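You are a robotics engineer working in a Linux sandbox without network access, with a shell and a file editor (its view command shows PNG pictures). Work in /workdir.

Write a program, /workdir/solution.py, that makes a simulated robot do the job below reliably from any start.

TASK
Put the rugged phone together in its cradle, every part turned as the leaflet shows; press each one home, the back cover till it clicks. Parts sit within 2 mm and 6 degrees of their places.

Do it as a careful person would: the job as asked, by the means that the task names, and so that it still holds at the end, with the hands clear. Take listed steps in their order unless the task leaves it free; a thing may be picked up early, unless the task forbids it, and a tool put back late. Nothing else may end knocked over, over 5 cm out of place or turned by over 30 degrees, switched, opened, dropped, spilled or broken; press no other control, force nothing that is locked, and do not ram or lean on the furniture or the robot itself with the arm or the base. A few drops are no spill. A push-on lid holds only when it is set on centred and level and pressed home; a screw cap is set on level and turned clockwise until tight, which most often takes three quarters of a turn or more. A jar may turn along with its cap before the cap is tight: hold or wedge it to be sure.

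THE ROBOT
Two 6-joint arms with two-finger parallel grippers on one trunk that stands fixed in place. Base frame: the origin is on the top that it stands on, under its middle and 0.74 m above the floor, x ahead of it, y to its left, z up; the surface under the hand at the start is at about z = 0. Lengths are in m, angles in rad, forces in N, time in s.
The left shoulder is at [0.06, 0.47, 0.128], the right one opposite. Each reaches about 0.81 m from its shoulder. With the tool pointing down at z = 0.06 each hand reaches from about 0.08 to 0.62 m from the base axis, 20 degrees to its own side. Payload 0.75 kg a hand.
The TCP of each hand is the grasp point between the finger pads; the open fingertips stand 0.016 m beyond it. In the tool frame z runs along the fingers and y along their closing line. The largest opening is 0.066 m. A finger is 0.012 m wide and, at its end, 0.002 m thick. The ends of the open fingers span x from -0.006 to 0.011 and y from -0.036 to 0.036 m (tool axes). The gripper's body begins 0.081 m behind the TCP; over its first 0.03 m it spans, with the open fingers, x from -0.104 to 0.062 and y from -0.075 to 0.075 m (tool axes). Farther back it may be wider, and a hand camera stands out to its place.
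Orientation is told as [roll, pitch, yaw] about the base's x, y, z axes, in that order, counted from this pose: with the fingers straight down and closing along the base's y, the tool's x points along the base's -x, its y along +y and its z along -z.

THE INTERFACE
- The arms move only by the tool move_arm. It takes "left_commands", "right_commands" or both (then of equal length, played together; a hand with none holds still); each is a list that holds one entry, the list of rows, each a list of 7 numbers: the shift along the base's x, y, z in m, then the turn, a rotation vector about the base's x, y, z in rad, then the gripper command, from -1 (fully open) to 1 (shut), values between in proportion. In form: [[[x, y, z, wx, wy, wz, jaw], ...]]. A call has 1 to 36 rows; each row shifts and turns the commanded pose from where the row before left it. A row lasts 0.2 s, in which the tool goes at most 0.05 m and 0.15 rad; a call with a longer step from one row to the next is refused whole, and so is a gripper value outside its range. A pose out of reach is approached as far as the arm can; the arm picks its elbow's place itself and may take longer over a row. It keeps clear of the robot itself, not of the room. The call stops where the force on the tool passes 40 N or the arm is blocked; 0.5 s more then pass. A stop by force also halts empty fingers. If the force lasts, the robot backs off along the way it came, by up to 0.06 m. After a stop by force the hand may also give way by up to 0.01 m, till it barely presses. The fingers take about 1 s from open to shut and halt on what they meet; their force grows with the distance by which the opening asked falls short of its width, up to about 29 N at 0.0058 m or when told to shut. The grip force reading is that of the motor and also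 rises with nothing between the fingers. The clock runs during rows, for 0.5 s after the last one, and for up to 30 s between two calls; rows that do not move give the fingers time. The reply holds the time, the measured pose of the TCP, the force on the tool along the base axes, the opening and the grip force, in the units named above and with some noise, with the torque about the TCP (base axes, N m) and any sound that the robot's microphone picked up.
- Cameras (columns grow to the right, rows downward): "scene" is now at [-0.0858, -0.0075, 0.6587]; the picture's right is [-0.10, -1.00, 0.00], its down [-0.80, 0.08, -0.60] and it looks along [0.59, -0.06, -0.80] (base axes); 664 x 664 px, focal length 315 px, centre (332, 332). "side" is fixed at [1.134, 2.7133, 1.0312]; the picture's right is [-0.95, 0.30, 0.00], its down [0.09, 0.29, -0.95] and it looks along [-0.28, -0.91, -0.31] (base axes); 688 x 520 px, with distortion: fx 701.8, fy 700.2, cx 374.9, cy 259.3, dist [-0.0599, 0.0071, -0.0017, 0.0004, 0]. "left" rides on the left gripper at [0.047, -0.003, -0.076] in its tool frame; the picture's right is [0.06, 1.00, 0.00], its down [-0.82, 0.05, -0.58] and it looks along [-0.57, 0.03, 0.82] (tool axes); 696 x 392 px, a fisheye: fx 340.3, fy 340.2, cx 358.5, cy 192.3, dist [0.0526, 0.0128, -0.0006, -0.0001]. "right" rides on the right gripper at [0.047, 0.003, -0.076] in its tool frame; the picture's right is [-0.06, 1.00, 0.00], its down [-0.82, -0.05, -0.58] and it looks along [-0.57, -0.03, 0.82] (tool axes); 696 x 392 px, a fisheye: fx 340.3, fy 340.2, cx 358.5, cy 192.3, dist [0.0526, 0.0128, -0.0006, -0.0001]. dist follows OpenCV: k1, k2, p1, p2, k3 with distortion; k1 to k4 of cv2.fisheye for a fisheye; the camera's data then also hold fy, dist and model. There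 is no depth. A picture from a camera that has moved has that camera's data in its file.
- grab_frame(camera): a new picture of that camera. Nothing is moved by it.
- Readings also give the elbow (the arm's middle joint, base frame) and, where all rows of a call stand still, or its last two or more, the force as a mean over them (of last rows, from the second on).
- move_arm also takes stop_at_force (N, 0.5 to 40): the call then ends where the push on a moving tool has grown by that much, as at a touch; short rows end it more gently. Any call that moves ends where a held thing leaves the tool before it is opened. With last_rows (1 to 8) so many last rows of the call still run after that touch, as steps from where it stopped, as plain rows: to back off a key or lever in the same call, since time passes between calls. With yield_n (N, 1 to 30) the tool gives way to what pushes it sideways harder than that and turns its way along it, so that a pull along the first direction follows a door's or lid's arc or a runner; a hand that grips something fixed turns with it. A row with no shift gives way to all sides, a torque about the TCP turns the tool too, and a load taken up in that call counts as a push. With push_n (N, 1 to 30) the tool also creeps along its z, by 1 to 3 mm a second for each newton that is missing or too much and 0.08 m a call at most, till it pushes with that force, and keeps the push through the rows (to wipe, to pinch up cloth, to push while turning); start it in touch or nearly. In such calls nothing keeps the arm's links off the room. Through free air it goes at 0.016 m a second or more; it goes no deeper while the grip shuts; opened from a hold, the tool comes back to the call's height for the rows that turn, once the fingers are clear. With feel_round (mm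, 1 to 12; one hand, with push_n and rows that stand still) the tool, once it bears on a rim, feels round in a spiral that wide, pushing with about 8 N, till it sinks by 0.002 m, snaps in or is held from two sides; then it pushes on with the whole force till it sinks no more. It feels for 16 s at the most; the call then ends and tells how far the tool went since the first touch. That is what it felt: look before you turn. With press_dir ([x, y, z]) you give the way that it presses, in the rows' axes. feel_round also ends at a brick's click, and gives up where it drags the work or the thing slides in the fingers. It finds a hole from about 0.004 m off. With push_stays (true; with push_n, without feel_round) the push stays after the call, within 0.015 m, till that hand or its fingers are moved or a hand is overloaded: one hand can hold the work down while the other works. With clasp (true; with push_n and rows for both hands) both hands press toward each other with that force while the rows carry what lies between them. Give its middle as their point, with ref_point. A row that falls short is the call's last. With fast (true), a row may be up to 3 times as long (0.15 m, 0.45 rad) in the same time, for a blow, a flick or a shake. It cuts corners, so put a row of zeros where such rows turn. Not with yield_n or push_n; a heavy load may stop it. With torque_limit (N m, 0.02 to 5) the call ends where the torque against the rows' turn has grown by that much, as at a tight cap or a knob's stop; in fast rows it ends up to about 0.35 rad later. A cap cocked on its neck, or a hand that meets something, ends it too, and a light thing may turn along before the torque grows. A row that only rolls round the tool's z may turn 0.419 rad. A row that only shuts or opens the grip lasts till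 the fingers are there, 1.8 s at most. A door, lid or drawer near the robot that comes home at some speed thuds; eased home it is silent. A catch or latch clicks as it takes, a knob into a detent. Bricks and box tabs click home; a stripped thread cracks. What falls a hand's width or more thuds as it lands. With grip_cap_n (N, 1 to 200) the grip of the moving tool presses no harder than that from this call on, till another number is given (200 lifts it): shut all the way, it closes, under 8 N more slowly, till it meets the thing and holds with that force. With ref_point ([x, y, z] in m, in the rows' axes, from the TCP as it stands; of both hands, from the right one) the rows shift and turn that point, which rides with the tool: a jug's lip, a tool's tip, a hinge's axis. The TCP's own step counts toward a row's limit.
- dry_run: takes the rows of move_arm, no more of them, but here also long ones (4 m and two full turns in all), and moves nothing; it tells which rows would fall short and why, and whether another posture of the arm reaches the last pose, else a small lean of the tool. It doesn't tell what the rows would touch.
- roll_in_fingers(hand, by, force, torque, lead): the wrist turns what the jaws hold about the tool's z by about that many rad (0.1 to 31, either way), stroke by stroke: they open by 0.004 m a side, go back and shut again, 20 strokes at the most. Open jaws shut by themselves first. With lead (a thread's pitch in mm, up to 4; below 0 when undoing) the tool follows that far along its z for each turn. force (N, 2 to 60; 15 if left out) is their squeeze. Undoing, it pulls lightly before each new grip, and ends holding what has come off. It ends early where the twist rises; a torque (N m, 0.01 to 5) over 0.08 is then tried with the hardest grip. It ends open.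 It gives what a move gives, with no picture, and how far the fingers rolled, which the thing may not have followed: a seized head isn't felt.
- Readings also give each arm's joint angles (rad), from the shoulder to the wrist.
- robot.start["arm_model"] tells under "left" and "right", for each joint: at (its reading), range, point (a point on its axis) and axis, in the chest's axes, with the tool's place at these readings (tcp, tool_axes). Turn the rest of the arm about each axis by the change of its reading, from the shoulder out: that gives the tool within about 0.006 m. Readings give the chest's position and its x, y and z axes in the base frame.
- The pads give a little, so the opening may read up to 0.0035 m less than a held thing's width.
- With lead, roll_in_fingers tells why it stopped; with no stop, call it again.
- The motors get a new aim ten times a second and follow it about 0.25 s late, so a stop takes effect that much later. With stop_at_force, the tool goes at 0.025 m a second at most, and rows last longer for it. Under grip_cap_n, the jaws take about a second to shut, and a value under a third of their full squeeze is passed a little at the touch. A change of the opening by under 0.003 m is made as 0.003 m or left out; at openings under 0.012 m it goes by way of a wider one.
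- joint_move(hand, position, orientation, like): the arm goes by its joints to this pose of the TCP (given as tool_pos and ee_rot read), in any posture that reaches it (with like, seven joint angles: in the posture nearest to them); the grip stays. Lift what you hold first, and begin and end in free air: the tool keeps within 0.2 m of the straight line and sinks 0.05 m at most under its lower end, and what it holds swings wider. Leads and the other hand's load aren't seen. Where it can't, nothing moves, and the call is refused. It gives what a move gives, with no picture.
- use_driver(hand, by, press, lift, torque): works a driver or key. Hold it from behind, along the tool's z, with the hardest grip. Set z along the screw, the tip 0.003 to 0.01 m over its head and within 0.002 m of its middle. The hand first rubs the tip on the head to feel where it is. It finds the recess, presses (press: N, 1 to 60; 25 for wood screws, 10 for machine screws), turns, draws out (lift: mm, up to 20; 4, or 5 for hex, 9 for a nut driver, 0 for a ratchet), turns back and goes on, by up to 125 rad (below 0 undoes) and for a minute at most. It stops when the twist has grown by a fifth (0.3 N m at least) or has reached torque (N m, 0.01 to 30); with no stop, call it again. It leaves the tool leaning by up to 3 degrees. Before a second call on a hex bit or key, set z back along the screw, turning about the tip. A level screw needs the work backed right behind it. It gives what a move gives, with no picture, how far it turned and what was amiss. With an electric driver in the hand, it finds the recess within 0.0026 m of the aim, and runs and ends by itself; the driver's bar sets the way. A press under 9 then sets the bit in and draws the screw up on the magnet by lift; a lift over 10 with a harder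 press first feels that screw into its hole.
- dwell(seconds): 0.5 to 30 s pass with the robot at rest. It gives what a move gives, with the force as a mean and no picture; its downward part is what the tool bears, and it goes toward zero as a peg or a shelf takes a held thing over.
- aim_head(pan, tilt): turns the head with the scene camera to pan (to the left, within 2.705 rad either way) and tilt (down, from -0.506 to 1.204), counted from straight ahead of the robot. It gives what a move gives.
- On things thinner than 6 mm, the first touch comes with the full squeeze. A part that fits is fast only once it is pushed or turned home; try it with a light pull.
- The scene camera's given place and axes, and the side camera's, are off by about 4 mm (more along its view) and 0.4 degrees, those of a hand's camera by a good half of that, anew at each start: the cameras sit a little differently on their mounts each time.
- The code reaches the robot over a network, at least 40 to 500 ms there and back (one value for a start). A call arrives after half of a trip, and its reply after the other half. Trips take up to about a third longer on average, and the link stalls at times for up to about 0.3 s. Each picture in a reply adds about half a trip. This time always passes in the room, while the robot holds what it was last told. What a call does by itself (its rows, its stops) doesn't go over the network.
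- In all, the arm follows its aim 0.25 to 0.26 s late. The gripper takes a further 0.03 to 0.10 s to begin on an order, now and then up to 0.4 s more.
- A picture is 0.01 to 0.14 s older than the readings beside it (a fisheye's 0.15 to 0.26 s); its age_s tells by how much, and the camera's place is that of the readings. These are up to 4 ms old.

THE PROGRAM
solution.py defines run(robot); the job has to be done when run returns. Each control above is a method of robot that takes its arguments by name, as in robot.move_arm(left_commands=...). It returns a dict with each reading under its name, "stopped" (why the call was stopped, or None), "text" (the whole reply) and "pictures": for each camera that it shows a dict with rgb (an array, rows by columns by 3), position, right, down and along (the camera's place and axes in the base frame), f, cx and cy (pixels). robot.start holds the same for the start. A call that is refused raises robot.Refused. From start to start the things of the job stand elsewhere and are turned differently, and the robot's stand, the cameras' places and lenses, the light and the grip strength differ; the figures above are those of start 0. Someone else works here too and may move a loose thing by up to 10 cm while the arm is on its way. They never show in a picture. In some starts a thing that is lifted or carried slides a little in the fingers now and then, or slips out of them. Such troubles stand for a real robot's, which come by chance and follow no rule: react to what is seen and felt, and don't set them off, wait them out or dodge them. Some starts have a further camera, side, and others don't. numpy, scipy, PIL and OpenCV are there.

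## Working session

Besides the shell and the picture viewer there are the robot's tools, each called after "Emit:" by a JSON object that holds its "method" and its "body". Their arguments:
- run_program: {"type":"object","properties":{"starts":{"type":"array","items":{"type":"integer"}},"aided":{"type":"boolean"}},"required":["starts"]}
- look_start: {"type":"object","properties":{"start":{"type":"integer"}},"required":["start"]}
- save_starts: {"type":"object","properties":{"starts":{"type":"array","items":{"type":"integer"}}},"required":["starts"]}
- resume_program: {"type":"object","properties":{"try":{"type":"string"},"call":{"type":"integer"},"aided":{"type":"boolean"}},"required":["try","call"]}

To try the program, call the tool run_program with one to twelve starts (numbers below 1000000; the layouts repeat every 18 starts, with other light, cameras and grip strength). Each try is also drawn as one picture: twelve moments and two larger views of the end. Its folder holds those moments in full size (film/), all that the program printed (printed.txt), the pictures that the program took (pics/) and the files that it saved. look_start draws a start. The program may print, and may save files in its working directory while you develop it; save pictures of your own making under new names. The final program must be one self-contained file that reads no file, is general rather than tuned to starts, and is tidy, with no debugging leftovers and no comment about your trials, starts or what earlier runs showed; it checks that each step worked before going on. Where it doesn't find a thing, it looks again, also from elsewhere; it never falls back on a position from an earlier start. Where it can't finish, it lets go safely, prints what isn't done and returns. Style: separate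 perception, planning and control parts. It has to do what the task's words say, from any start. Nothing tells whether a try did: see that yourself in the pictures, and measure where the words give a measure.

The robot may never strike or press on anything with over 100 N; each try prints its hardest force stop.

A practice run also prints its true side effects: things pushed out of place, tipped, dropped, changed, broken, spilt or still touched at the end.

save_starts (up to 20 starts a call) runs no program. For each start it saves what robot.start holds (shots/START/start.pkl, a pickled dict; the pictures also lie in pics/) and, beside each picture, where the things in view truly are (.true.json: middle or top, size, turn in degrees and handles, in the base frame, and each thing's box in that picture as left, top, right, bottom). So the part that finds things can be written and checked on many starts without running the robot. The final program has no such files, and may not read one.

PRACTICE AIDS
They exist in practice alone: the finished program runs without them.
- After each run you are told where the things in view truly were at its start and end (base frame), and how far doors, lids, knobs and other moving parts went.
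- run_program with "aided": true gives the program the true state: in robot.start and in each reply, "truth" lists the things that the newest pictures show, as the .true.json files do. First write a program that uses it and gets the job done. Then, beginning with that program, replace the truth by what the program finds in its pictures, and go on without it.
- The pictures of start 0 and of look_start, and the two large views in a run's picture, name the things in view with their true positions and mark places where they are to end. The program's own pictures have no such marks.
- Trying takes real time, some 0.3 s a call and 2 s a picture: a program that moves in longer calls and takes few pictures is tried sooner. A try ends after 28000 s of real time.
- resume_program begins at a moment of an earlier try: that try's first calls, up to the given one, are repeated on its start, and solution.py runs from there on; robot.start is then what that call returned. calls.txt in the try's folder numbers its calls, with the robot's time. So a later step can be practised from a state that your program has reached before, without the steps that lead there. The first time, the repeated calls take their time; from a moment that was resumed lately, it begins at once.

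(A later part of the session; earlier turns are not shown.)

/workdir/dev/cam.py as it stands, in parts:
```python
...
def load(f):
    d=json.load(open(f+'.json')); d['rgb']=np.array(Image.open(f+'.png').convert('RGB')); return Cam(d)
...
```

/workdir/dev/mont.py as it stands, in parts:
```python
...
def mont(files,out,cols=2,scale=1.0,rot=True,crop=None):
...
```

Emit:
{"method": "run_program", "body": {"starts": [0], "aided": true}}

```text
start 0: the program ran to its end; ended at 239 s after 141 calls; force stops 0; side effects: none; picture: runs/007_start0/film.png
truly, at the start (base frame, m): phone main board middle [0.43, 0.185, 0.02], turned -82.0 degrees; earpiece middle [0.295, 0.245, 0.021], turned -15.0 degrees; earphone socket middle [0.27, -0.14, 0.021], turned -76.0 degrees; loudspeaker middle [0.34, -0.13, 0.021], turned -20.0 degrees; coin motor middle [0.43, -0.075, 0.021], turned -90.0 degrees; rugged battery middle [0.44, -0.005, 0.021], turned -85.0 degrees; shield can middle [0.455, 0.115, 0.02], turned -100.0 degrees; card reader middle [0.43, 0.065, 0.02], turned -78.0 degrees; storage module middle [0.45, 0.245, 0.02], turned -10.0 degrees; main camera middle [0.33, 0.17, 0.022], turned -75.0 degrees; wide camera middle [0.37, 0.235, 0.022], turned -102.0 degrees; front camera middle [0.265, 0.18, 0.021], turned -70.0 degrees; charging board middle [0.435, -0.135, 0.021], turned -100.0 degrees; back cover middle [0.332, -0.258, 0.02], turned -179.0 degrees; phone frame middle [0.31, 0.02, 0.014], turned -90.0 degrees; phone work board middle [0.355, 0.02, 0.009], turned -90.0 degrees
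truly, at the end (base frame, m): phone main board middle [0.43, 0.185, 0.02], turned -82.0 degrees; earpiece middle [0.295, 0.245, 0.021], turned -15.0 degrees; earphone socket middle [0.27, -0.14, 0.021], turned -76.0 degrees; loudspeaker middle [0.34, -0.13, 0.021], turned -20.0 degrees; coin motor middle [0.43, -0.075, 0.021], turned -90.0 degrees; rugged battery middle [0.44, -0.005, 0.021], turned -85.0 degrees; shield can middle [0.455, 0.115, 0.02], turned -100.0 degrees; card reader middle [0.43, 0.065, 0.02], turned -78.0 degrees; storage module middle [0.45, 0.245, 0.02], turned -10.0 degrees; main camera middle [0.33, 0.17, 0.022], turned -75.0 degrees; wide camera middle [0.37, 0.235, 0.022], turned -102.0 degrees; front camera middle [0.265, 0.18, 0.021], turned -70.0 degrees; charging board middle [0.435, -0.135, 0.021], turned -100.0 degrees; back cover middle [0.332, -0.258, 0.02], turned -179.0 degrees; phone frame middle [0.31, 0.02, 0.014], turned -90.0 degrees; phone work board middle [0.355, 0.02, 0.009], turned -90.0 degrees
 t 3.9 left [0.3098, 0.0718, 0.0663] [0.01, 0.005, -0.003] F [1.0, -0.3, 1.5] w 0.066 0.1 None
```

```bash
cd /workdir; python3 -c "
import pickle,numpy as np
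for t,c,q,F,T in pickle.load(open('runs/007_start0/out.pkl','rb')):
    j=int(t[1]) if t[0] in 'jJ' else 5
    print(t,round(c[j]),'|',*np.round(q).astype(int),'| %.1f %.1f %.1f'%(F[0]*.53-F[1]*.85,F[0]*.85+F[1]*.53,F[2]))
" | paste - - 
```

```text
z 0 | -1 7 4 -1 0 -4 | 0.2 0.1 1.4	tiny 0 | -1 6 6 -1 -1 -3 | 0.3 0.2 1.3
tiny 0 | -1 8 5 -1 1 -5 | 0.3 0.1 1.2	tiny 0 | -1 8 6 -1 1 -5 | 0.2 0.1 1.1
tiny 0 | -1 8 7 -1 -1 -5 | -0.0 0.3 0.9	tiny 0 | 0 9 6 -2 1 -4 | -0.1 0.3 0.8
tiny 0 | 0 9 7 -2 0 -4 | -0.1 -0.0 0.7	j4 3 | 0 9 7 -1 0 -4 | -0.1 0.5 0.5
j4 6 | -1 10 7 -1 6 -4 | -1.1 0.1 0.3	j4 9 | 0 10 7 -1 5 -4 | 0.6 0.2 0.9
j4 12 | 0 9 9 -2 8 -3 | -1.4 -0.1 0.6	j4 9 | -1 10 7 -1 10 -4 | -2.0 0.3 0.2
j4 6 | 0 12 6 -2 11 -3 | -3.4 0.2 0.1	j4 3 | -1 15 5 0 2 -4 | -1.4 0.1 0.4
j4 0 | -1 15 6 0 2 -4 | 0.0 -0.4 0.1	j4 -3 | -1 15 6 0 1 -4 | -0.1 -0.2 0.2
j4 -6 | 0 16 5 1 -6 -5 | 1.1 -0.2 0.6	j4 -9 | 0 17 4 0 -4 -4 | 1.0 0.0 0.5
j4 -12 | 0 17 4 0 -4 -4 | -1.9 0.1 0.0	j4 -9 | 0 17 4 0 -4 -4 | 0.4 -0.1 0.1
j4 -6 | 0 17 5 0 -8 -3 | 2.2 -0.2 0.6	j4 -3 | -1 16 12 0 -12 -5 | 2.9 0.2 0.2
j4 0 | -1 16 13 1 -3 -5 | -0.5 -0.1 -0.0	j3 3 | -1 16 12 1 -3 -5 | -1.0 0.3 -0.7
j3 6 | -1 17 11 9 -1 -4 | -0.5 -0.3 -0.2	j3 9 | -1 16 12 9 -2 -4 | -1.3 0.1 -0.5
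j3 12 | 0 16 12 9 -1 -2 | -0.0 0.1 -0.2	j3 9 | 0 16 12 9 -1 -2 | -0.7 0.0 0.2
j3 6 | 0 15 12 6 -1 -1 | -1.8 0.1 -0.3	j3 3 | 0 16 11 6 -1 -1 | -1.9 0.0 -0.1
j3 0 | 0 16 10 6 0 -1 | -1.7 -0.1 -0.3	j3 -3 | -1 16 10 -2 -2 -2 | -0.4 0.2 0.3
j3 -6 | -1 16 10 -2 -2 -2 | -0.9 -0.1 -0.2	j3 -9 | 0 17 9 -4 -1 -1 | 0.7 -0.1 0.2
j3 -12 | -1 16 9 -4 -1 -2 | 0.1 0.1 0.3	j3 -9 | -1 16 10 -4 -1 -2 | 1.2 -0.0 0.1
j3 -6 | 0 16 9 -5 0 -1 | -1.0 -0.3 -0.1	j3 -3 | 0 16 9 -5 0 -1 | 0.9 0.1 -0.2
j3 0 | 0 16 9 -5 0 -1 | -0.0 0.2 0.2	j5 4 | 0 16 9 -5 0 -1 | -0.0 0.3 -0.1
j5 8 | 0 17 8 -2 1 4 | -0.7 0.1 -0.2	j5 12 | 0 17 8 -2 1 4 | -0.8 -0.0 -0.2
j5 16 | 0 17 7 -3 3 9 | -2.4 0.3 -0.1	j5 12 | 0 17 6 -3 4 10 | -2.1 0.2 -0.3
j5 8 | 0 16 8 -4 0 10 | -2.0 0.3 -0.2	j5 4 | 0 17 8 -1 -1 7 | 0.7 0.1 -0.2
j5 0 | 0 16 9 -3 -2 8 | 0.6 0.1 -0.0	j5 -4 | 0 17 7 -3 1 6 | 0.7 -0.1 -0.0
j5 -8 | 0 17 7 -3 1 6 | 0.7 0.0 0.3	j5 -12 | -1 17 7 -3 1 -2 | -1.0 0.2 -0.3
j5 -16 | 0 18 7 -3 1 -4 | -1.1 0.0 -0.0	j5 -12 | 0 18 7 -3 1 -3 | -0.8 0.1 0.0
j5 -8 | 1 17 8 -5 0 -2 | -0.9 -0.1 -0.2	j5 -4 | 0 16 8 2 -1 -3 | -0.3 -0.2 0.0
j5 0 | 0 16 8 2 -1 -3 | -0.7 0.2 -0.3	j0 3 | 0 16 8 2 -1 -3 | 0.8 -0.1 0.1
j0 6 | 1 17 6 1 2 -2 | 0.2 0.1 0.0	j0 9 | 4 16 8 -1 0 0 | -0.5 0.0 -0.0
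j0 12 | 9 16 8 -1 0 1 | 1.4 0.0 0.2	j0 9 | 9 16 9 -1 -1 1 | 0.7 0.1 0.2
j0 6 | 9 16 9 -1 -1 1 | -0.4 -0.3 -0.3	j0 3 | 9 17 7 -3 1 2 | -0.3 0.2 -0.2
j0 0 | 6 17 8 -3 0 2 | 0.2 0.0 0.1	j0 -3 | 3 17 8 -3 1 2 | 0.3 -0.2 0.2
j0 -6 | 0 16 8 -3 0 3 | 0.2 0.0 0.2	j0 -9 | -5 17 8 0 2 0 | -0.7 -0.4 0.1
j0 -12 | -8 17 7 -2 2 -1 | 1.0 0.1 -0.0	j0 -9 | -8 17 7 -2 2 1 | -0.1 -0.1 0.1
j0 -6 | -9 17 7 -3 2 1 | -0.7 0.1 -0.1	j0 -3 | -4 15 10 -3 -5 4 | 1.6 0.1 0.1
j0 0 | -4 15 11 -3 -6 4 | 2.4 0.2 -0.1	j2 5 | -5 16 10 0 0 2 | 1.0 0.1 0.2
j2 10 | -4 16 11 -1 7 3 | -0.6 0.1 0.3	j2 15 | -4 16 16 0 0 2 | 1.8 0.2 0.8
j2 20 | -4 16 21 -1 1 1 | 1.4 0.3 0.4	j2 15 | -3 16 22 -1 -4 3 | 0.6 -0.0 0.2
j2 10 | -3 16 22 0 1 1 | -2.3 0.1 -0.6	j2 5 | -3 17 18 0 4 2 | -2.2 0.2 -0.8
j2 0 | -2 18 13 -2 3 3 | -3.0 0.3 -0.5	j2 -5 | -2 18 10 3 1 -2 | -1.3 -0.0 -0.5
j2 -10 | -2 16 8 -1 1 -1 | -2.5 0.2 -0.9	j2 -15 | -2 16 -4 0 4 -2 | -2.6 0.0 -0.2
j2 -20 | -1 16 -7 -3 1 0 | -2.4 0.1 -0.5	j2 -15 | -2 17 -8 -2 -1 -1 | 0.8 0.1 0.3
j2 -10 | -1 17 -8 -1 1 -1 | 2.4 0.2 0.6	j2 -5 | -2 17 -5 0 5 -2 | 0.5 0.1 0.3
j2 0 | -1 16 5 0 0 -1 | 2.2 0.0 0.6	j1 6 | -1 17 8 -1 5 -1 | -1.7 0.1 -0.1
j1 12 | -1 17 8 -1 -1 -1 | -0.1 0.0 0.8	j1 18 | -1 21 10 -1 -7 -1 | 0.3 0.2 1.3
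j1 24 | -1 30 12 -1 0 -1 | -1.4 -0.3 0.6	j1 18 | -1 33 8 -1 0 -1 | -0.4 -0.1 0.3
j1 12 | -1 32 8 0 3 -1 | -0.6 -0.0 -0.3	j1 6 | -1 32 7 -3 5 0 | 1.6 0.1 -0.5
j1 0 | -1 32 7 -4 2 0 | 2.8 -0.3 -0.9	j1 -6 | -1 30 8 -4 1 0 | 2.1 0.1 -1.1
j1 -12 | -1 17 9 3 0 -2 | 3.6 -0.1 -0.7	j1 -18 | -1 12 10 1 -1 -1 | 3.0 0.1 -1.1
j1 -24 | -1 8 10 1 -1 -1 | 3.0 0.0 -1.1	j1 -18 | -1 9 9 2 -3 -2 | 4.3 0.2 -0.2
j1 -12 | -1 8 10 0 -1 -1 | 1.2 0.2 -0.5	j1 -6 | -1 7 13 -1 -9 -1 | 2.2 0.1 0.4
j1 0 | -1 7 12 0 -3 -2 | -1.0 0.4 0.6	J1 n1 10 | -1 12 13 -2 -9 0 | 0.4 0.3 0.9
J1 n1 -10 | -1 12 13 -3 -1 0 | -0.5 -0.1 -0.7	J1 n1 10 | 0 19 11 -3 -2 1 | -1.8 -0.2 0.2
J1 n1 -10 | -1 19 12 -1 -3 -1 | 2.3 0.0 -1.2	J1 n1 10 | -1 19 11 1 -2 -2 | -0.8 0.2 0.3
J1 n1 0 | -1 20 10 -1 6 -1 | -2.8 0.1 -0.4	J1 n6 10 | -1 19 11 3 -4 -2 | -0.4 -0.0 0.3
J1 n6 -10 | 0 18 10 0 2 -1 | 1.7 0.0 -1.1	J1 n6 10 | -1 19 10 1 -1 -1 | -0.2 -0.1 0.6
J1 n6 -10 | -1 18 10 1 1 -1 | 3.2 -0.1 -1.2	J1 n6 10 | 0 18 10 1 0 -1 | -2.1 0.0 0.4
J1 n6 0 | -1 18 10 1 1 -1 | -0.9 0.0 -0.1	J2 n1 7 | -1 18 11 -1 -1 -1 | 2.4 0.3 0.4
J2 n1 -7 | 0 19 3 0 5 -1 | -2.4 -0.1 -0.5	J2 n1 7 | -1 18 10 3 3 -2 | 2.2 -0.2 0.4
J2 n1 -7 | 0 18 9 -3 0 1 | -0.7 -0.2 -0.9	J2 n1 7 | -1 17 13 2 1 -2 | 2.3 0.1 0.5
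J2 n1 0 | -1 18 13 2 1 -1 | 0.4 -0.3 -0.3	J2 n6 7 | -1 17 13 0 0 -1 | 1.0 -0.0 0.3
J2 n6 -7 | -1 18 2 1 8 -1 | -2.6 0.2 -0.7	J2 n6 7 | 0 17 10 1 3 1 | -0.3 -0.0 -0.0
J2 n6 -7 | 0 17 5 -2 4 1 | -1.3 0.1 -0.3	J2 n6 7 | 0 17 12 1 -2 -1 | 2.8 0.3 0.3
J2 n6 0 | -1 17 13 2 0 -1 | -1.4 0.0 -0.6	J0 n1 4 | 0 16 10 1 4 0 | -2.6 0.3 -0.4
J0 n1 -4 | 0 17 9 1 5 -1 | -1.5 -0.2 -0.2	J0 n1 4 | 0 17 8 1 6 -1 | -3.1 0.4 -0.7
J0 n1 -4 | -1 18 7 1 6 -1 | -1.8 -0.1 -0.4	J0 n1 4 | -1 16 9 2 4 -2 | -1.1 0.1 -0.1
J0 n1 0 | -1 17 8 2 5 -2 | 0.0 0.0 0.2	J0 n6 4 | -1 17 7 2 5 -1 | -0.7 0.3 -0.3
J0 n6 -4 | 0 17 7 1 4 -1 | -1.3 -0.3 -0.3	J0 n6 4 | 0 18 6 1 4 -1 | -1.3 -0.1 -0.1
J0 n6 -4 | 0 19 4 1 5 -1 | -1.6 -0.0 0.2	J0 n6 4 | 0 19 4 1 5 -1 | 0.5 0.3 0.3
J0 n6 0 | 0 19 4 1 5 -1 | -0.6 -0.2 -0.1	
```

```bash
cd /workdir; ls dev runs; wc -l dev/*.py; cat dev/xlib.py dev/kin.py dev/cam.py
```

```text
dev:
an3.py
an3.txt
an3b.py
ba.pkl
ba.py
cam.py
ctl.py
e1.py
e2.py
e3.py
e4.py
e5.py
kin.py
mont.py
xlib.py

runs:
002_start1
003_start0
004_start0
005_start0
006_start0
006_start6
007_start0
   16 dev/an3.py
   13 dev/an3b.py
   84 dev/ba.py
   40 dev/cam.py
   22 dev/ctl.py
   18 dev/e1.py
   33 dev/e2.py
   21 dev/e3.py
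   22 dev/e4.py
   24 dev/e5.py
   28 dev/kin.py
   17 dev/mont.py
   31 dev/xlib.py
  369 total
import numpy as np, pickle, time
from scipy.spatial.transform import Rotation as Rot
R0=np.diag([-1.,1,-1])
def rpy2R(r): return Rot.from_euler('xyz',r).as_matrix()@R0
def R2rpy(R): return Rot.from_matrix(R@R0.T).as_euler('xyz')
class X:
    def __init__(s,robot):
        s.r=robot; s.last=robot.start; s.log=[]; s.jaw={'left':-1.,'right':-1.}
    def pose(s,h): return np.array(s.last[h+'_tool_pos']), rpy2R(s.last[h+'_ee_rot'])
    def rec(s,tag,rep):
        if 'left_tool_pos' in rep: s.last=rep
        s.log.append((tag,rep)); return rep
    def rows(s,h,rows,**k):
        rep=s.r.move_arm(**{h+'_commands':[[list(map(float,r)) for r in rows]]},**k)
        return s.rec(('rows',h,rows,k),rep)
    def rel(s,h,d,w=(0,0,0),step=0.03,astep=0.12,hold=0,**k):
        d=np.array(d,float); w=np.array(w,float)
        n=int(max(1,np.ceil(np.linalg.norm(d)/step),np.ceil(np.linalg.norm(w)/astep)))
        rows=[list(d/n)+list(w/n)+[s.jaw[h]]]*n+[[0]*6+[s.jaw[h]]]*hold
        for i in range(0,len(rows),36): rep=s.rows(h,rows[i:i+36],**k)
        return rep
    def go(s,h,p,rpy,**k):
        p0,Ra=s.pose(h)
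        return s.rel(h,np.array(p)-p0,Rot.from_matrix(rpy2R(rpy)@Ra.T).as_rotvec(),**k)
    def snap(s,cam,tag=''):
        rep=s.r.grab_frame(camera=cam)
        return s.rec(('snap',cam,tag),rep)
    def show(s,h,tag=''):
        l=s.last
        print(tag,'t',l['time'],h,l[h+'_tool_pos'],l[h+'_ee_rot'],'F',l[h+'_force'],'w',l[h+'_grip_width'],l[h+'_finger_force'],l['stopped'])
    def save(s,n='log.pkl'): pickle.dump(s.log,open(n,'wb'))
import numpy as np
from scipy.spatial.transform import Rotation as Rot
J=[0,1,3,4,5,6]
def rot(w):
    t=np.linalg.norm(w)
    if t<1e-12: return np.eye(3)
    k=w/t; K=np.array([[0,-k[2],k[1]],[k[2],0,-k[0]],[-k[1],k[0],0]])
    return np.eye(3)+np.sin(t)*K+(1-np.cos(t))*K@K
class Kin:
    def __init__(s,start,h):
        m=start['arm_model'][h]; s.at=np.array(m['at'])[J]; s.pt=np.array(m['point'])[J]+start['chest position']; s.ax=np.array(m['axis'])[J]
        s.ax/=np.linalg.norm(s.ax,axis=1)[:,None]
        s.tcp=np.array(m['tcp'])+start['chest position']; u,_,v=np.linalg.svd(np.array(m['tool_axes']).T); s.R=u@v
    def fk(s,q,jac=False):
        R=np.eye(3); t=np.zeros(3); A=[];Pt=[]
        for i in range(6):
            A.append(R@s.ax[i]); Pt.append(R@s.pt[i]+t)
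            Q=rot(s.ax[i]*(q[i]-s.at[i])); t=t+R@(s.pt[i]-Q@s.pt[i]); R=R@Q
        p=R@s.tcp+t
        if jac: A=np.array(A); return p,R@s.R,np.vstack([np.cross(A,p-np.array(Pt)).T,A.T])
        return p,R@s.R
    def ik(s,p,R,q):
        q=np.array(q,float)
        for _ in range(20):
            p0,R0,Jm=s.fk(q,True); e=np.r_[p-p0,Rot.from_matrix(R@R0.T).as_rotvec()]
            q+=np.linalg.solve(Jm.T@Jm+1e-6*np.eye(6),Jm.T@e)
            if abs(e).max()<1e-7: break
        return q
import numpy as np, cv2, json
from PIL import Image
class Cam:
    def __init__(s,d):
        s.p=np.array(d['position'],float); R=np.array([d['right'],d['down'],d['along']],float).T
        u,_,v=np.linalg.svd(R); s.R=u@v
        s.fx=d['f']; s.fy=d.get('fy',d['f']); s.cx=d['cx']; s.cy=d['cy']; s.model=d.get('model','pin'); s.k=np.array(d.get('dist',[0,0,0,0]),float)
        s.rgb=d.get('rgb')
    def proj(s,P):
        q=(np.asarray(P,float)-s.p)@s.R
        x,y,z=q[...,0],q[...,1],q[...,2]
        if s.model=='fisheye':
            r=np.hypot(x,y)+1e-12; t=np.arctan2(r,z); t2=t*t; k=s.k
            d=t*(1+t2*(k[0]+t2*(k[1]+t2*(k[2]+t2*k[3]))))/r
            return np.stack([s.fx*x*d+s.cx,s.fy*y*d+s.cy],-1)
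        return np.stack([s.fx*x/z+s.cx,s.fy*y/z+s.cy],-1)
    def ray(s,uv):
        uv=np.asarray(uv,float); x=(uv[...,0]-s.cx)/s.fx; y=(uv[...,1]-s.cy)/s.fy
        if s.model=='fisheye':
            d=np.hypot(x,y)+1e-12; t=d.copy(); k=s.k
            for _ in range(10):
                t2=t*t; t=d/(1+t2*(k[0]+t2*(k[1]+t2*(k[2]+t2*k[3]))))
            v=np.stack([x/d*np.sin(t),y/d*np.sin(t),np.cos(t)],-1)
        else:
            v=np.stack([x,y,np.ones_like(x)],-1); v/=np.linalg.norm(v,axis=-1,keepdims=True)
        return v@s.R.T
    def onz(s,uv,z):
        v=s.ray(uv); return s.p+v*((z-s.p[2])/v[...,2])[...,None]
def load(f):
    d=json.load(open(f+'.json')); d['rgb']=np.array(Image.open(f+'.png').convert('RGB')); return Cam(d)
def tri(cams,uvs):
    A=np.zeros((3,3)); b=np.zeros(3)
    for c,uv in zip(cams,uvs):
        v=c.ray(np.array(uv,float)); M=np.eye(3)-np.outer(v,v); A+=M; b+=M@c.p
    return np.linalg.solve(A,b)
def warp(c,o,ex,ey,w,h,interp=cv2.INTER_CUBIC):
    j,i=np.meshgrid(np.arange(w),np.arange(h))
    P=np.array(o)+j[...,None]*np.array(ex)+i[...,None]*np.array(ey)
    uv=c.proj(P).astype(np.float32)
    return cv2.remap(c.rgb,uv[...,0],uv[...,1],interp)
```

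```bash
cd /workdir; cat dev/ba.py dev/ctl.py dev/mont.py dev/e4.py
```

```text
import numpy as np, cv2, copy, pickle
from cam import *
from scipy.spatial.transform import Rotation as Rot
from scipy.optimize import least_squares
from scipy.ndimage import map_coordinates, gaussian_filter1d
# frame coords in mm: u right, v away, z above table
RF=np.array([[0,1,0],[-1,0,0],[0,0,1.]])   # base = RF@frame
def toframe(c,origin):
    c=copy.copy(c); c.p=RF.T@(c.p-np.array([origin[0],origin[1],0]))*1000; c.R=RF.T@c.R; return c
def moved(c,x,piv=np.array([0,0,15.])):
    c=copy.copy(c); Q=Rot.from_rotvec(np.array(x[3:6])/100).as_matrix(); c.p=Q@(c.p-piv)+piv+x[:3]; c.R=Q@c.R; return c
P0=dict(la=43.,lv0=42.,lv1=50.,sa=20.5,su0=87.,su1=95.,bz=18.,fu=86.,fv=41.,fz=18.,fr=8.,pz=13.5,
 m_u=-73,m_v=27,w_u=-73,w_v=7,f_u=-73,f_v=-10,e_u=-73,e_v=-25.5,s_u=53,s_v=16,c_u=53,c_v=-17,h_u=73,h_v=10,k_u=73,k_v=-24,b_u=-24,b_v=0,pw=3.,ph=1.25,bw=2.,bh=9.)
def seg(a,b,n,out,kind,m=0.12):
    a=np.array(a,float);b=np.array(b,float); t=np.linspace(m,1-m,n)[:,None]
    return [(p,(b-a)/np.linalg.norm(b-a),np.array(out,float),kind) for p in a+(b-a)*t]
def model(P,cp):
    S=[]
    bars=[(-P['la'],P['la'],P['lv0'],P['lv1']),(-P['la'],P['la'],-P['lv1'],-P['lv0']),(P['su0'],P['su1'],-P['sa'],P['sa']),(-P['su1'],-P['su0'],-P['sa'],P['sa'])]
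    for i,(u0,u1,v0,v1) in enumerate(bars):
        for j,(a,b,o) in enumerate([((u0,v1),(u1,v1),(0,1,0)),((u0,v0),(u1,v0),(0,-1,0)),((u1,v0),(u1,v1),(1,0,0)),((u0,v0),(u0,v1),(-1,0,0))]):
            long=(i<2)==(j<2); n=(30 if i<2 else 15) if long else 3
            A0=np.array([*a,0]); vis=(cp-A0)@np.array(o)>0
            inner=(j==(i^1))
            S+=seg((*a,P['bz']),(*b,P['bz']),n,o,'crease' if vis else ('inner' if inner else 'bar'),0.05 if long else 0.25)
            if vis and not inner and (cp-A0)@np.array(o)>30: S+=seg((*a,10),(*b,10),n,o,'foot',0.05 if long else 0.25)
    for sg in (1,-1):
        for s2 in (1,-1):
            z=P['fz'] if cp[1]*sg<41 else 10
            S+=seg((s2*50,sg*P['fv'],z),(s2*76,sg*P['fv'],z),10,(0,sg,0),'frame',0)
            z=P['fz'] if cp[0]*sg<86 else 10
            S+=seg((sg*P['fu'],s2*26,z),(sg*P['fu'],s2*32,z),3,(sg,0,0),'frame',0)
    for k in 'mwfeschkb':
        u,v=P[k+'_u'],P[k+'_v']; w,h=(P['bw'],P['bh']) if k=='b' else (P['pw'],P['ph'])
        for sg in (1,-1):
            S+=seg((u-w,v+sg*h,P['pz']),(u+w,v+sg*h,P['pz']),1 if k=='b' else 3,(0,sg,0),'pad',0.5 if k=='b' else .25)
            S+=seg((u+sg*w,v-h,P['pz']),(u+sg*w,v+h,P['pz']),8 if k=='b' else 1,(sg,0,0),'pad',.15 if k=='b' else .5)
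    return np.array([s[0] for s in S]),np.array([s[1] for s in S]),np.array([s[2] for s in S]),np.array([s[3] for s in S])
def measure(c,M,rng):
    X,T,O,K=M
    p=c.proj(X); t=c.proj(X+T*.1)-p; t/=np.linalg.norm(t,axis=1)[:,None]; n=np.c_[t[:,1],-t[:,0]]
    n*=np.sign(((c.proj(X+O*.1)-p)*n).sum(1))[:,None]
    s=np.arange(-rng-4,rng+4.01,.25); a=np.array([-1.,0,1])
    q=p[:,None,None]+n[:,None,None]*s[None,:,None,None]+t[:,None,None]*a[None,None,:,None]
    im=c.rgb.astype(np.float32)
    prof=np.stack([map_coordinates(im[...,k],[q[...,1],q[...,0]],order=1,cval=np.nan) for k in range(3)],-1).mean(2)
    g=gaussian_filter1d(prof,2.5,axis=1,order=1)*4
    lum=-g.mean(-1); chroma=g[...,2]-g[...,0]
    sc=np.where(np.isin(K,['bar'])[:,None],-g[...,0],lum)
    sc=np.where((K=='pad')[:,None],chroma,sc); sc=np.where((K=='frame')[:,None],g[...,2],sc); sc=np.where((K=='foot')[:,None],chroma,sc)
    sc=np.nan_to_num(sc); sc[:,:16]=0; sc[:,-16:]=0
    i=sc.argmax(1); r=np.arange(len(i)); y0,y1,y2=sc[r,i-1],sc[r,i],sc[r,np.minimum(i+1,len(s)-1)]
    d=s[i]+.25*.5*(y0-y2)/(y0-2*y1+y2-1e-9)
    ci=prof[r,np.maximum(i-10,0)]; co=prof[r,np.minimum(i+10,len(s)-1)]
    blue=co[:,2]>1.3*co[:,0]+3
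    ok=(y1>5)&(i>16)&(i<len(s)-17)&np.isfinite(prof).all((1,2))
    ok&=np.where(K=='bar',blue&(ci[:,0]>80),True)&np.where(K=='foot',blue&(ci[:,0]>45),True)&np.where(K=='frame',blue,True)&np.where(np.isin(K,['crease','inner']),(ci[:,0]>80)&(co[:,0]>45)&~blue,True)&np.where(K=='pad',co[:,0]>45,True)
    return p+n*d[:,None],n,ok
def fitpose(c,P,rngs=(14,8,4,2.5,2),use=('bar','frame','pad','crease')):
    for rng in rngs:
        M=model(P,c.p); q,n,ok=measure(c,M,rng); ok&=np.isin(M[3],use if rng<5 else ['bar','frame'])
        f=lambda x: np.r_[((moved(c,x).proj(M[0][ok])-q[ok])*n[ok]).sum(1),x*0.02]
        r=least_squares(f,np.zeros(6),loss='soft_l1' if rng>5 else 'cauchy',f_scale=rng/6); c=moved(c,r.x)
    return c,np.median(abs(r.fun)),ok.sum()
if __name__=='__main__':
    F=['/workdir/runs/004_start0/pics/%s_left'%n for n in '167 170 173 177 180 183 187 190'.split()]+['/workdir/runs/003_start0/pics/%s_left'%n for n in '023 026 028 030'.split()]
    C0=[toframe(load(f),(0.31,0.02)) for f in F]
    P=dict(P0); C=[]
    for c in C0:
        c1,e,n=fitpose(c,P,(18,14,8,6,6)); C.append(c1); print(np.round(c1.p-c.p,1),np.round(Rot.from_matrix(c1.R@c.R.T).as_rotvec(degrees=True),2),e,n)
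    keys=[k for k in P if k not in('fu','fr','fz')]
    for rng in (7,5,3,2.5,2):
        cps=[c.p for c in C]; Ms=[model(P,cp) for cp in cps]; meas=[measure(c,M,rng) for c,M in zip(C,Ms)]
        def f(x):
            Q=dict(P); Q.update({k:P[k]+x[i] for i,k in enumerate(keys)}); o=[]
            for j,c in enumerate(C):
                q,n,ok=meas[j]; X=model(Q,cps[j])[0]
                o.append(((moved(c,x[len(keys)+6*j:][:6]).proj(X[ok])-q[ok])*n[ok]).sum(1))
            return np.concatenate(o+[x*0.01])
        r=least_squares(f,np.zeros(len(keys)+6*len(C)),loss='cauchy',f_scale=rng/7,max_nfev=12)
        P.update({k:P[k]+r.x[i] for i,k in enumerate(keys)}); C=[moved(c,r.x[len(keys)+6*j:][:6]) for j,c in enumerate(C)]
        print(rng,np.median(abs(r.fun)),{k:round(float(v),2) for k,v in P.items()},flush=True)
    for c,c1 in zip(C0,C): print(np.round(c1.p-c.p,1),np.round(Rot.from_matrix(c1.R@c.R.T).as_rotvec(degrees=True),2))
    pickle.dump((P,C),open('ba.pkl','wb'))
class Ctl:
    def __init__(s,x,h):
        s.x=x; s.h=h; s.K=Kin(x.r.start,h); s.d=np.array([4.3,12,8,2,2,4])/1000; s.e=np.zeros(6)
    def q(s):
        p,R=s.x.pose(s.h); return s.K.ik(p,R,np.array(s.x.last[s.h+'_joint angles'])[J])
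    def go(s,p,R,step=0.025,astep=0.12,hold=0,jaw=None,**k):
        if jaw is not None: s.x.jaw[s.h]=jaw
        q=s.q(); p0,Ra=s.K.fk(q); w=Rot.from_matrix(R@Ra.T).as_rotvec(); p=np.array(p)
        n=int(max(1,np.ceil(np.linalg.norm(p-p0)/step),np.ceil(np.linalg.norm(w)/astep)))
        pc,Rc=s.K.fk(q+s.e); rows=[]; qa=q.copy(); qd=q; e0=s.e.copy()
        for i in range(1,n+1):
            qd=s.K.ik(p0+(p-p0)*i/n,rot(w*i/n)@Ra,qd)
            mv=abs(qd-qa)>0.0004
            s.e=np.where(mv,np.sign(qd-qa)*s.d,s.e); qa=np.where(mv,qd,qa)
            p1,R1=s.K.fk(qa+s.e)
            rows.append(list(p1-pc)+list(Rot.from_matrix(R1@Rc.T).as_rotvec())+[s.x.jaw[s.h]]); pc,Rc=p1,R1
        rows+=[[0]*6+[s.x.jaw[s.h]]]*hold
        for i in range(0,len(rows),36): rep=s.x.rows(s.h,rows[i:i+36],**k)
        q1=s.q(); qc=qa+s.e
        s.e=np.where(abs(q1-q)>0.0025,s.e,np.clip(qc-q1,-s.d,s.d))
        s.info=(np.round((qa-q)*1000,1),np.round((q1-q)*1000,1),np.round(e0*1000))
        return rep
import sys
from PIL import Image, ImageDraw
def mont(files,out,cols=2,scale=1.0,rot=True,crop=None):
    ims=[]
    for f in files:
        im=Image.open(f).convert('RGB') if isinstance(f,str) else Image.fromarray(f)
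        if crop: im=im.crop(crop)
        if rot: im=im.rotate(180)
        if scale!=1: im=im.resize((int(im.width*scale),int(im.height*scale)),Image.BICUBIC)
        if isinstance(f,str): ImageDraw.Draw(im).text((3,3),f.split('/')[-1],fill=(255,255,0))
        ims.append(im)
    w=max(i.width for i in ims); h=max(i.height for i in ims)
    W=Image.new('RGB',(w*cols,h*((len(ims)+cols-1)//cols)))
    for k,i in enumerate(ims): W.paste(i,((k%cols)*w,(k//cols)*h))
    W.save(out)
if __name__=='__main__':
    mont(sys.argv[4:],sys.argv[1],int(sys.argv[2]),float(sys.argv[3]))
def run(robot):
    x=X(robot); np.set_printoptions(suppress=True,linewidth=200)
    rng=np.random.default_rng(1)
    T={t['name']:t for t in robot.start['truth']}; c=np.array(T['phone frame']['centre'])*[1,1,0]
    try:
        x.rel('right',[-0.03,-0.22,0.05])
        for h,sg in (('left',1),('right',-1)):
            C=Ctl(x,h)
            C.go(c+(-0.06,sg*0.28,0.13),rpy2R((0,0,0)),hold=1)
            for jaw in (-1,-0.5,0,0.5,0.8,1,-1):
                x.jaw[h]=jaw; x.rel(h,[0,0,0],hold=6); x.snap(h,('finger',jaw))
            for dx,dy,z,yaw in [(-0.04,0.15,0.16,0),(0.0,0.22,0.08,-1.5),(0.13,0.22,0.08,-2.0),(0.12,0.15,0.07,-2.1),(0.11,0.08,0.07,-2.4),(0.02,0.15,0.06,-1.5),(-0.05,0.16,0.06,-1.0),(-0.07,0.08,0.06,-0.5),(-0.05,0.0,0.06,0),(-0.03,0.07,0.06,0),(0.02,0.07,0.06,0),(0.0,0.0,0.06,0),(0.0,0.0,0.07,1.5),(0.0,0.0,0.15,0),(-0.08,0.05,0.2,0)]:
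                if (h,dy)==('right',0.08) and dx>0.1: yaw=-2.0
                C.go(c+(dx,sg*dy,z),rpy2R((0,0,sg*yaw)),hold=2); print(h,np.round((x.pose(h)[0]-c-(dx,sg*dy,z))*1000,1),x.last['stopped']); x.snap(h,'cal')
            C.go(c+(0,sg*0.06,0.06),rpy2R((0,0,0)),hold=1)
            for k in range(6):
                p=c+(0,sg*0.06,0.06)+rng.uniform(-0.003,0.003,3)
                for it in range(3):
                    C.go(p,rpy2R((0,0,0)),hold=1); print(h,k,it,np.round((x.pose(h)[0]-p)*1000,1),*C.info)
            C.go(c+(-0.03,sg*0.33,0.22),rpy2R((0,0,0)))
    finally:
        x.save()
```

View /workdir/start0/pics/000_scene.png

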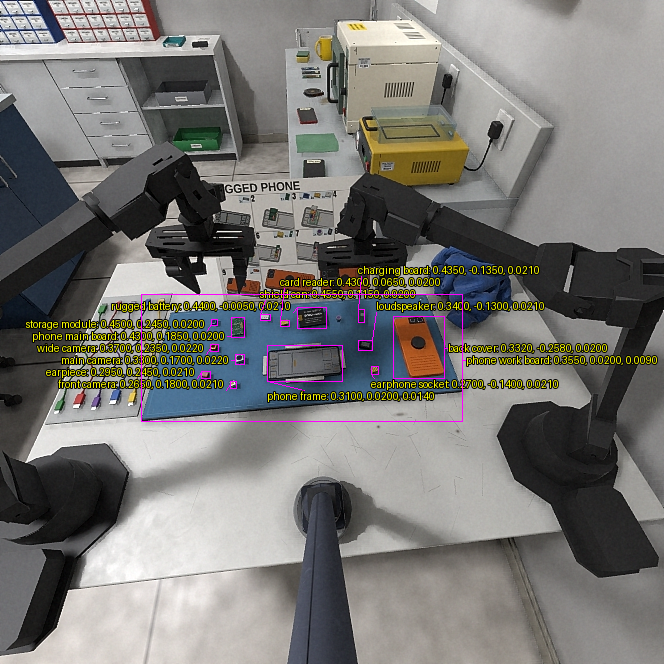

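```bash
cd /workdir; ls runs/006_start0/pics | head -80; cd dev; python -c "
from mont import mont
import glob
f=sorted(glob.glob('../runs/006_start0/pics/*left.png'))
print(f)
mont(f[1:7],'/tmp/a.png',2,1.0)
mont(f[8:23],'/tmp/b.png',3,0.8)
"; cat ../shots/0/pics/*scene.true.json | head -c 3000
```

```text
000_left.json
000_left.png
000_right.json
000_right.png
000_scene.json
000_scene.png
000_side.json
000_side.png
005_left.json
005_left.png
007_left.json
007_left.png
010_left.json
010_left.png
013_left.json
013_left.png
015_left.json
015_left.png
018_left.json
018_left.png
020_left.json
020_left.png
023_left.json
023_left.png
025_left.json
025_left.png
028_left.json
028_left.png
030_left.json
030_left.png
032_left.json
032_left.png
035_left.json
035_left.png
037_left.json
037_left.png
039_left.json
039_left.png
042_left.json
042_left.png
044_left.json
044_left.png
047_left.json
047_left.png
049_left.json
049_left.png
052_left.json
052_left.png
054_left.json
054_left.png
057_left.json
057_left.png
085_right.json
085_right.png
087_right.json
087_right.png
090_right.json
090_right.png
092_right.json
092_right.png
095_right.json
095_right.png
097_right.json
097_right.png
100_right.json
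100_right.png
102_right.json
102_right.png
105_right.json
105_right.png
107_right.json
107_right.png
109_right.json
109_right.png
112_right.json
112_right.png
114_right.json
114_right.png
116_right.json
116_right.png
['../runs/006_start0/pics/000_left.png', '../runs/006_start0/pics/005_left.png', '../runs/006_start0/pics/007_left.png', '../runs/006_start0/pics/010_left.png', '../runs/006_start0/pics/013_left.png', '../runs/006_start0/pics/015_left.png', '../runs/006_start0/pics/018_left.png', '../runs/006_start0/pics/020_left.png', '../runs/006_start0/pics/023_left.png', '../runs/006_start0/pics/025_left.png', '../runs/006_start0/pics/028_left.png', '../runs/006_start0/pics/030_left.png', '../runs/006_start0/pics/032_left.png', '../runs/006_start0/pics/035_left.png', '../runs/006_start0/pics/037_left.png', '../runs/006_start0/pics/039_left.png', '../runs/006_start0/pics/042_left.png', '../runs/006_start0/pics/044_left.png', '../runs/006_start0/pics/047_left.png', '../runs/006_start0/pics/049_left.png', '../runs/006_start0/pics/052_left.png', '../runs/006_start0/pics/054_left.png', '../runs/006_start0/pics/057_left.png']
{"time_s": 0.0, "things": [{"name": "phone main board", "centre": [0.43, 0.185, 0.02], "size": [0.029, 0.056, 0.005], "yaw": -82.0, "tilt": 0, "foot_top_z": [0.017, 0.022], "box": [231, 317, 244, 337]}, {"name": "earpiece", "centre": [0.295, 0.245, 0.021], "size": [0.012, 0.015, 0.008], "yaw": -15.0, "tilt": 0, "foot_top_z": [0.017, 0.025], "box": [201, 371, 210, 378]}, {"name": "earphone socket", "centre": [0.27, -0.14, 0.021], "size": [0.014, 0.012, 0.008], "yaw": -76.0, "tilt": 0, "foot_top_z": [0.017, 0.025], "box": [371, 366, 378, 374]}, {"name": "loudspeaker", "centre": [0.34, -0.13, 0.021], "size": [0.018, 0.03, 0.008], "yaw": -20.0, "tilt": 0, "foot_top_z":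 [0.017, 0.026], "box": [358, 340, 372, 350]}, {"name": "coin motor", "centre": [0.43, -0.075, 0.021], "size": [0.013, 0.013, 0.008], "yaw": -90.0, "tilt": 0, "foot_top_z": [0.017, 0.025]}, {"name": "rugged battery", "centre": [0.44, -0.005, 0.021], "size": [0.068, 0.056, 0.008], "yaw": -85.0, "tilt": 0, "foot_top_z": [0.017, 0.026], "box": [297, 307, 326, 328]}, {"name": "shield can", "centre": [0.455, 0.115, 0.02], "size": [0.02, 0.017, 0.005], "yaw": -100.0, "tilt": 0, "foot_top_z": [0.017, 0.022], "box": [260, 314, 270, 320]}, {"name": "card reader", "centre": [0.43, 0.065, 0.02], "size": [0.019, 0.013, 0.005], "yaw": -78.0, "tilt": 0, "foot_top_z": [0.017, 0.022], "box": [280, 320, 289, 326]}, {"name": "storage module", "centre": [0.45, 0.245, 0.02], "size": [0.016, 0.012, 0.005], "yaw": -10.0, "tilt": 0, "foot_top_z": [0.017, 0.022], "box": [211, 319, 217, 325]}, {"name": "main camera", "centre": [0.33, 0.17, 0.022], "size": [0.017, 0.017, 0.01], "yaw": -75.0, "tilt": 0, "foot_top_z": [0.017, 0.027], "box": [235, 354, 244, 364]}, {"name": "wide camera", "centre": [0.37, 0.235, 0.022], "size": [0.014, 0.014, 0.01], "yaw": -102.0, "tilt": 0, "foot_top_z": [0.017, 0.027], "box": [210, 344, 218, 351]}, {"name": "front camera", "centre": [0.265, 0.18, 0.021], "size": [0.011, 0.011, 0.008], "yaw": -70.0, "tilt": 0, "foot_top_z": [0.017, 0.025], "box": [230, 381, 236, 388]}, {"name": "charging board", "centre": [0.435, -0.135, 0.021], "size": [0.014, 0.042, 0.007], "yaw": -100.0, "tilt": 0, "foot_top_z": [0.017, 0.024], "box": [358, 309, 364, 322]}, {"name": "back cover", "centre": [0.332, -0.258, 0.02], "size": [0.172, 0.082, 0.02], "yaw": -179.0, "tilt": 0, "foot_top_z": [0.01, 0.03], "box": [393, 316, 444, 378]}, {"name": "phone frame", "centre": [0.31, 0.02, 0.014], "size":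 [0.172, 0.082, 0.008], "yaw": -90.0, "tilt": 0, "foot_top_z": [0.01, 0.018], "box": [267, 345, 342, 381]}, {"name": "phone work board", "centre": [0.355, 0.02, 0.009], "size": [0.7, 0.3, 0.017], "yaw": -90.0, "tilt": 0, "foot_top_z": [0.0, 0.017], "box": [141, 294, 462, 421]}]}
```

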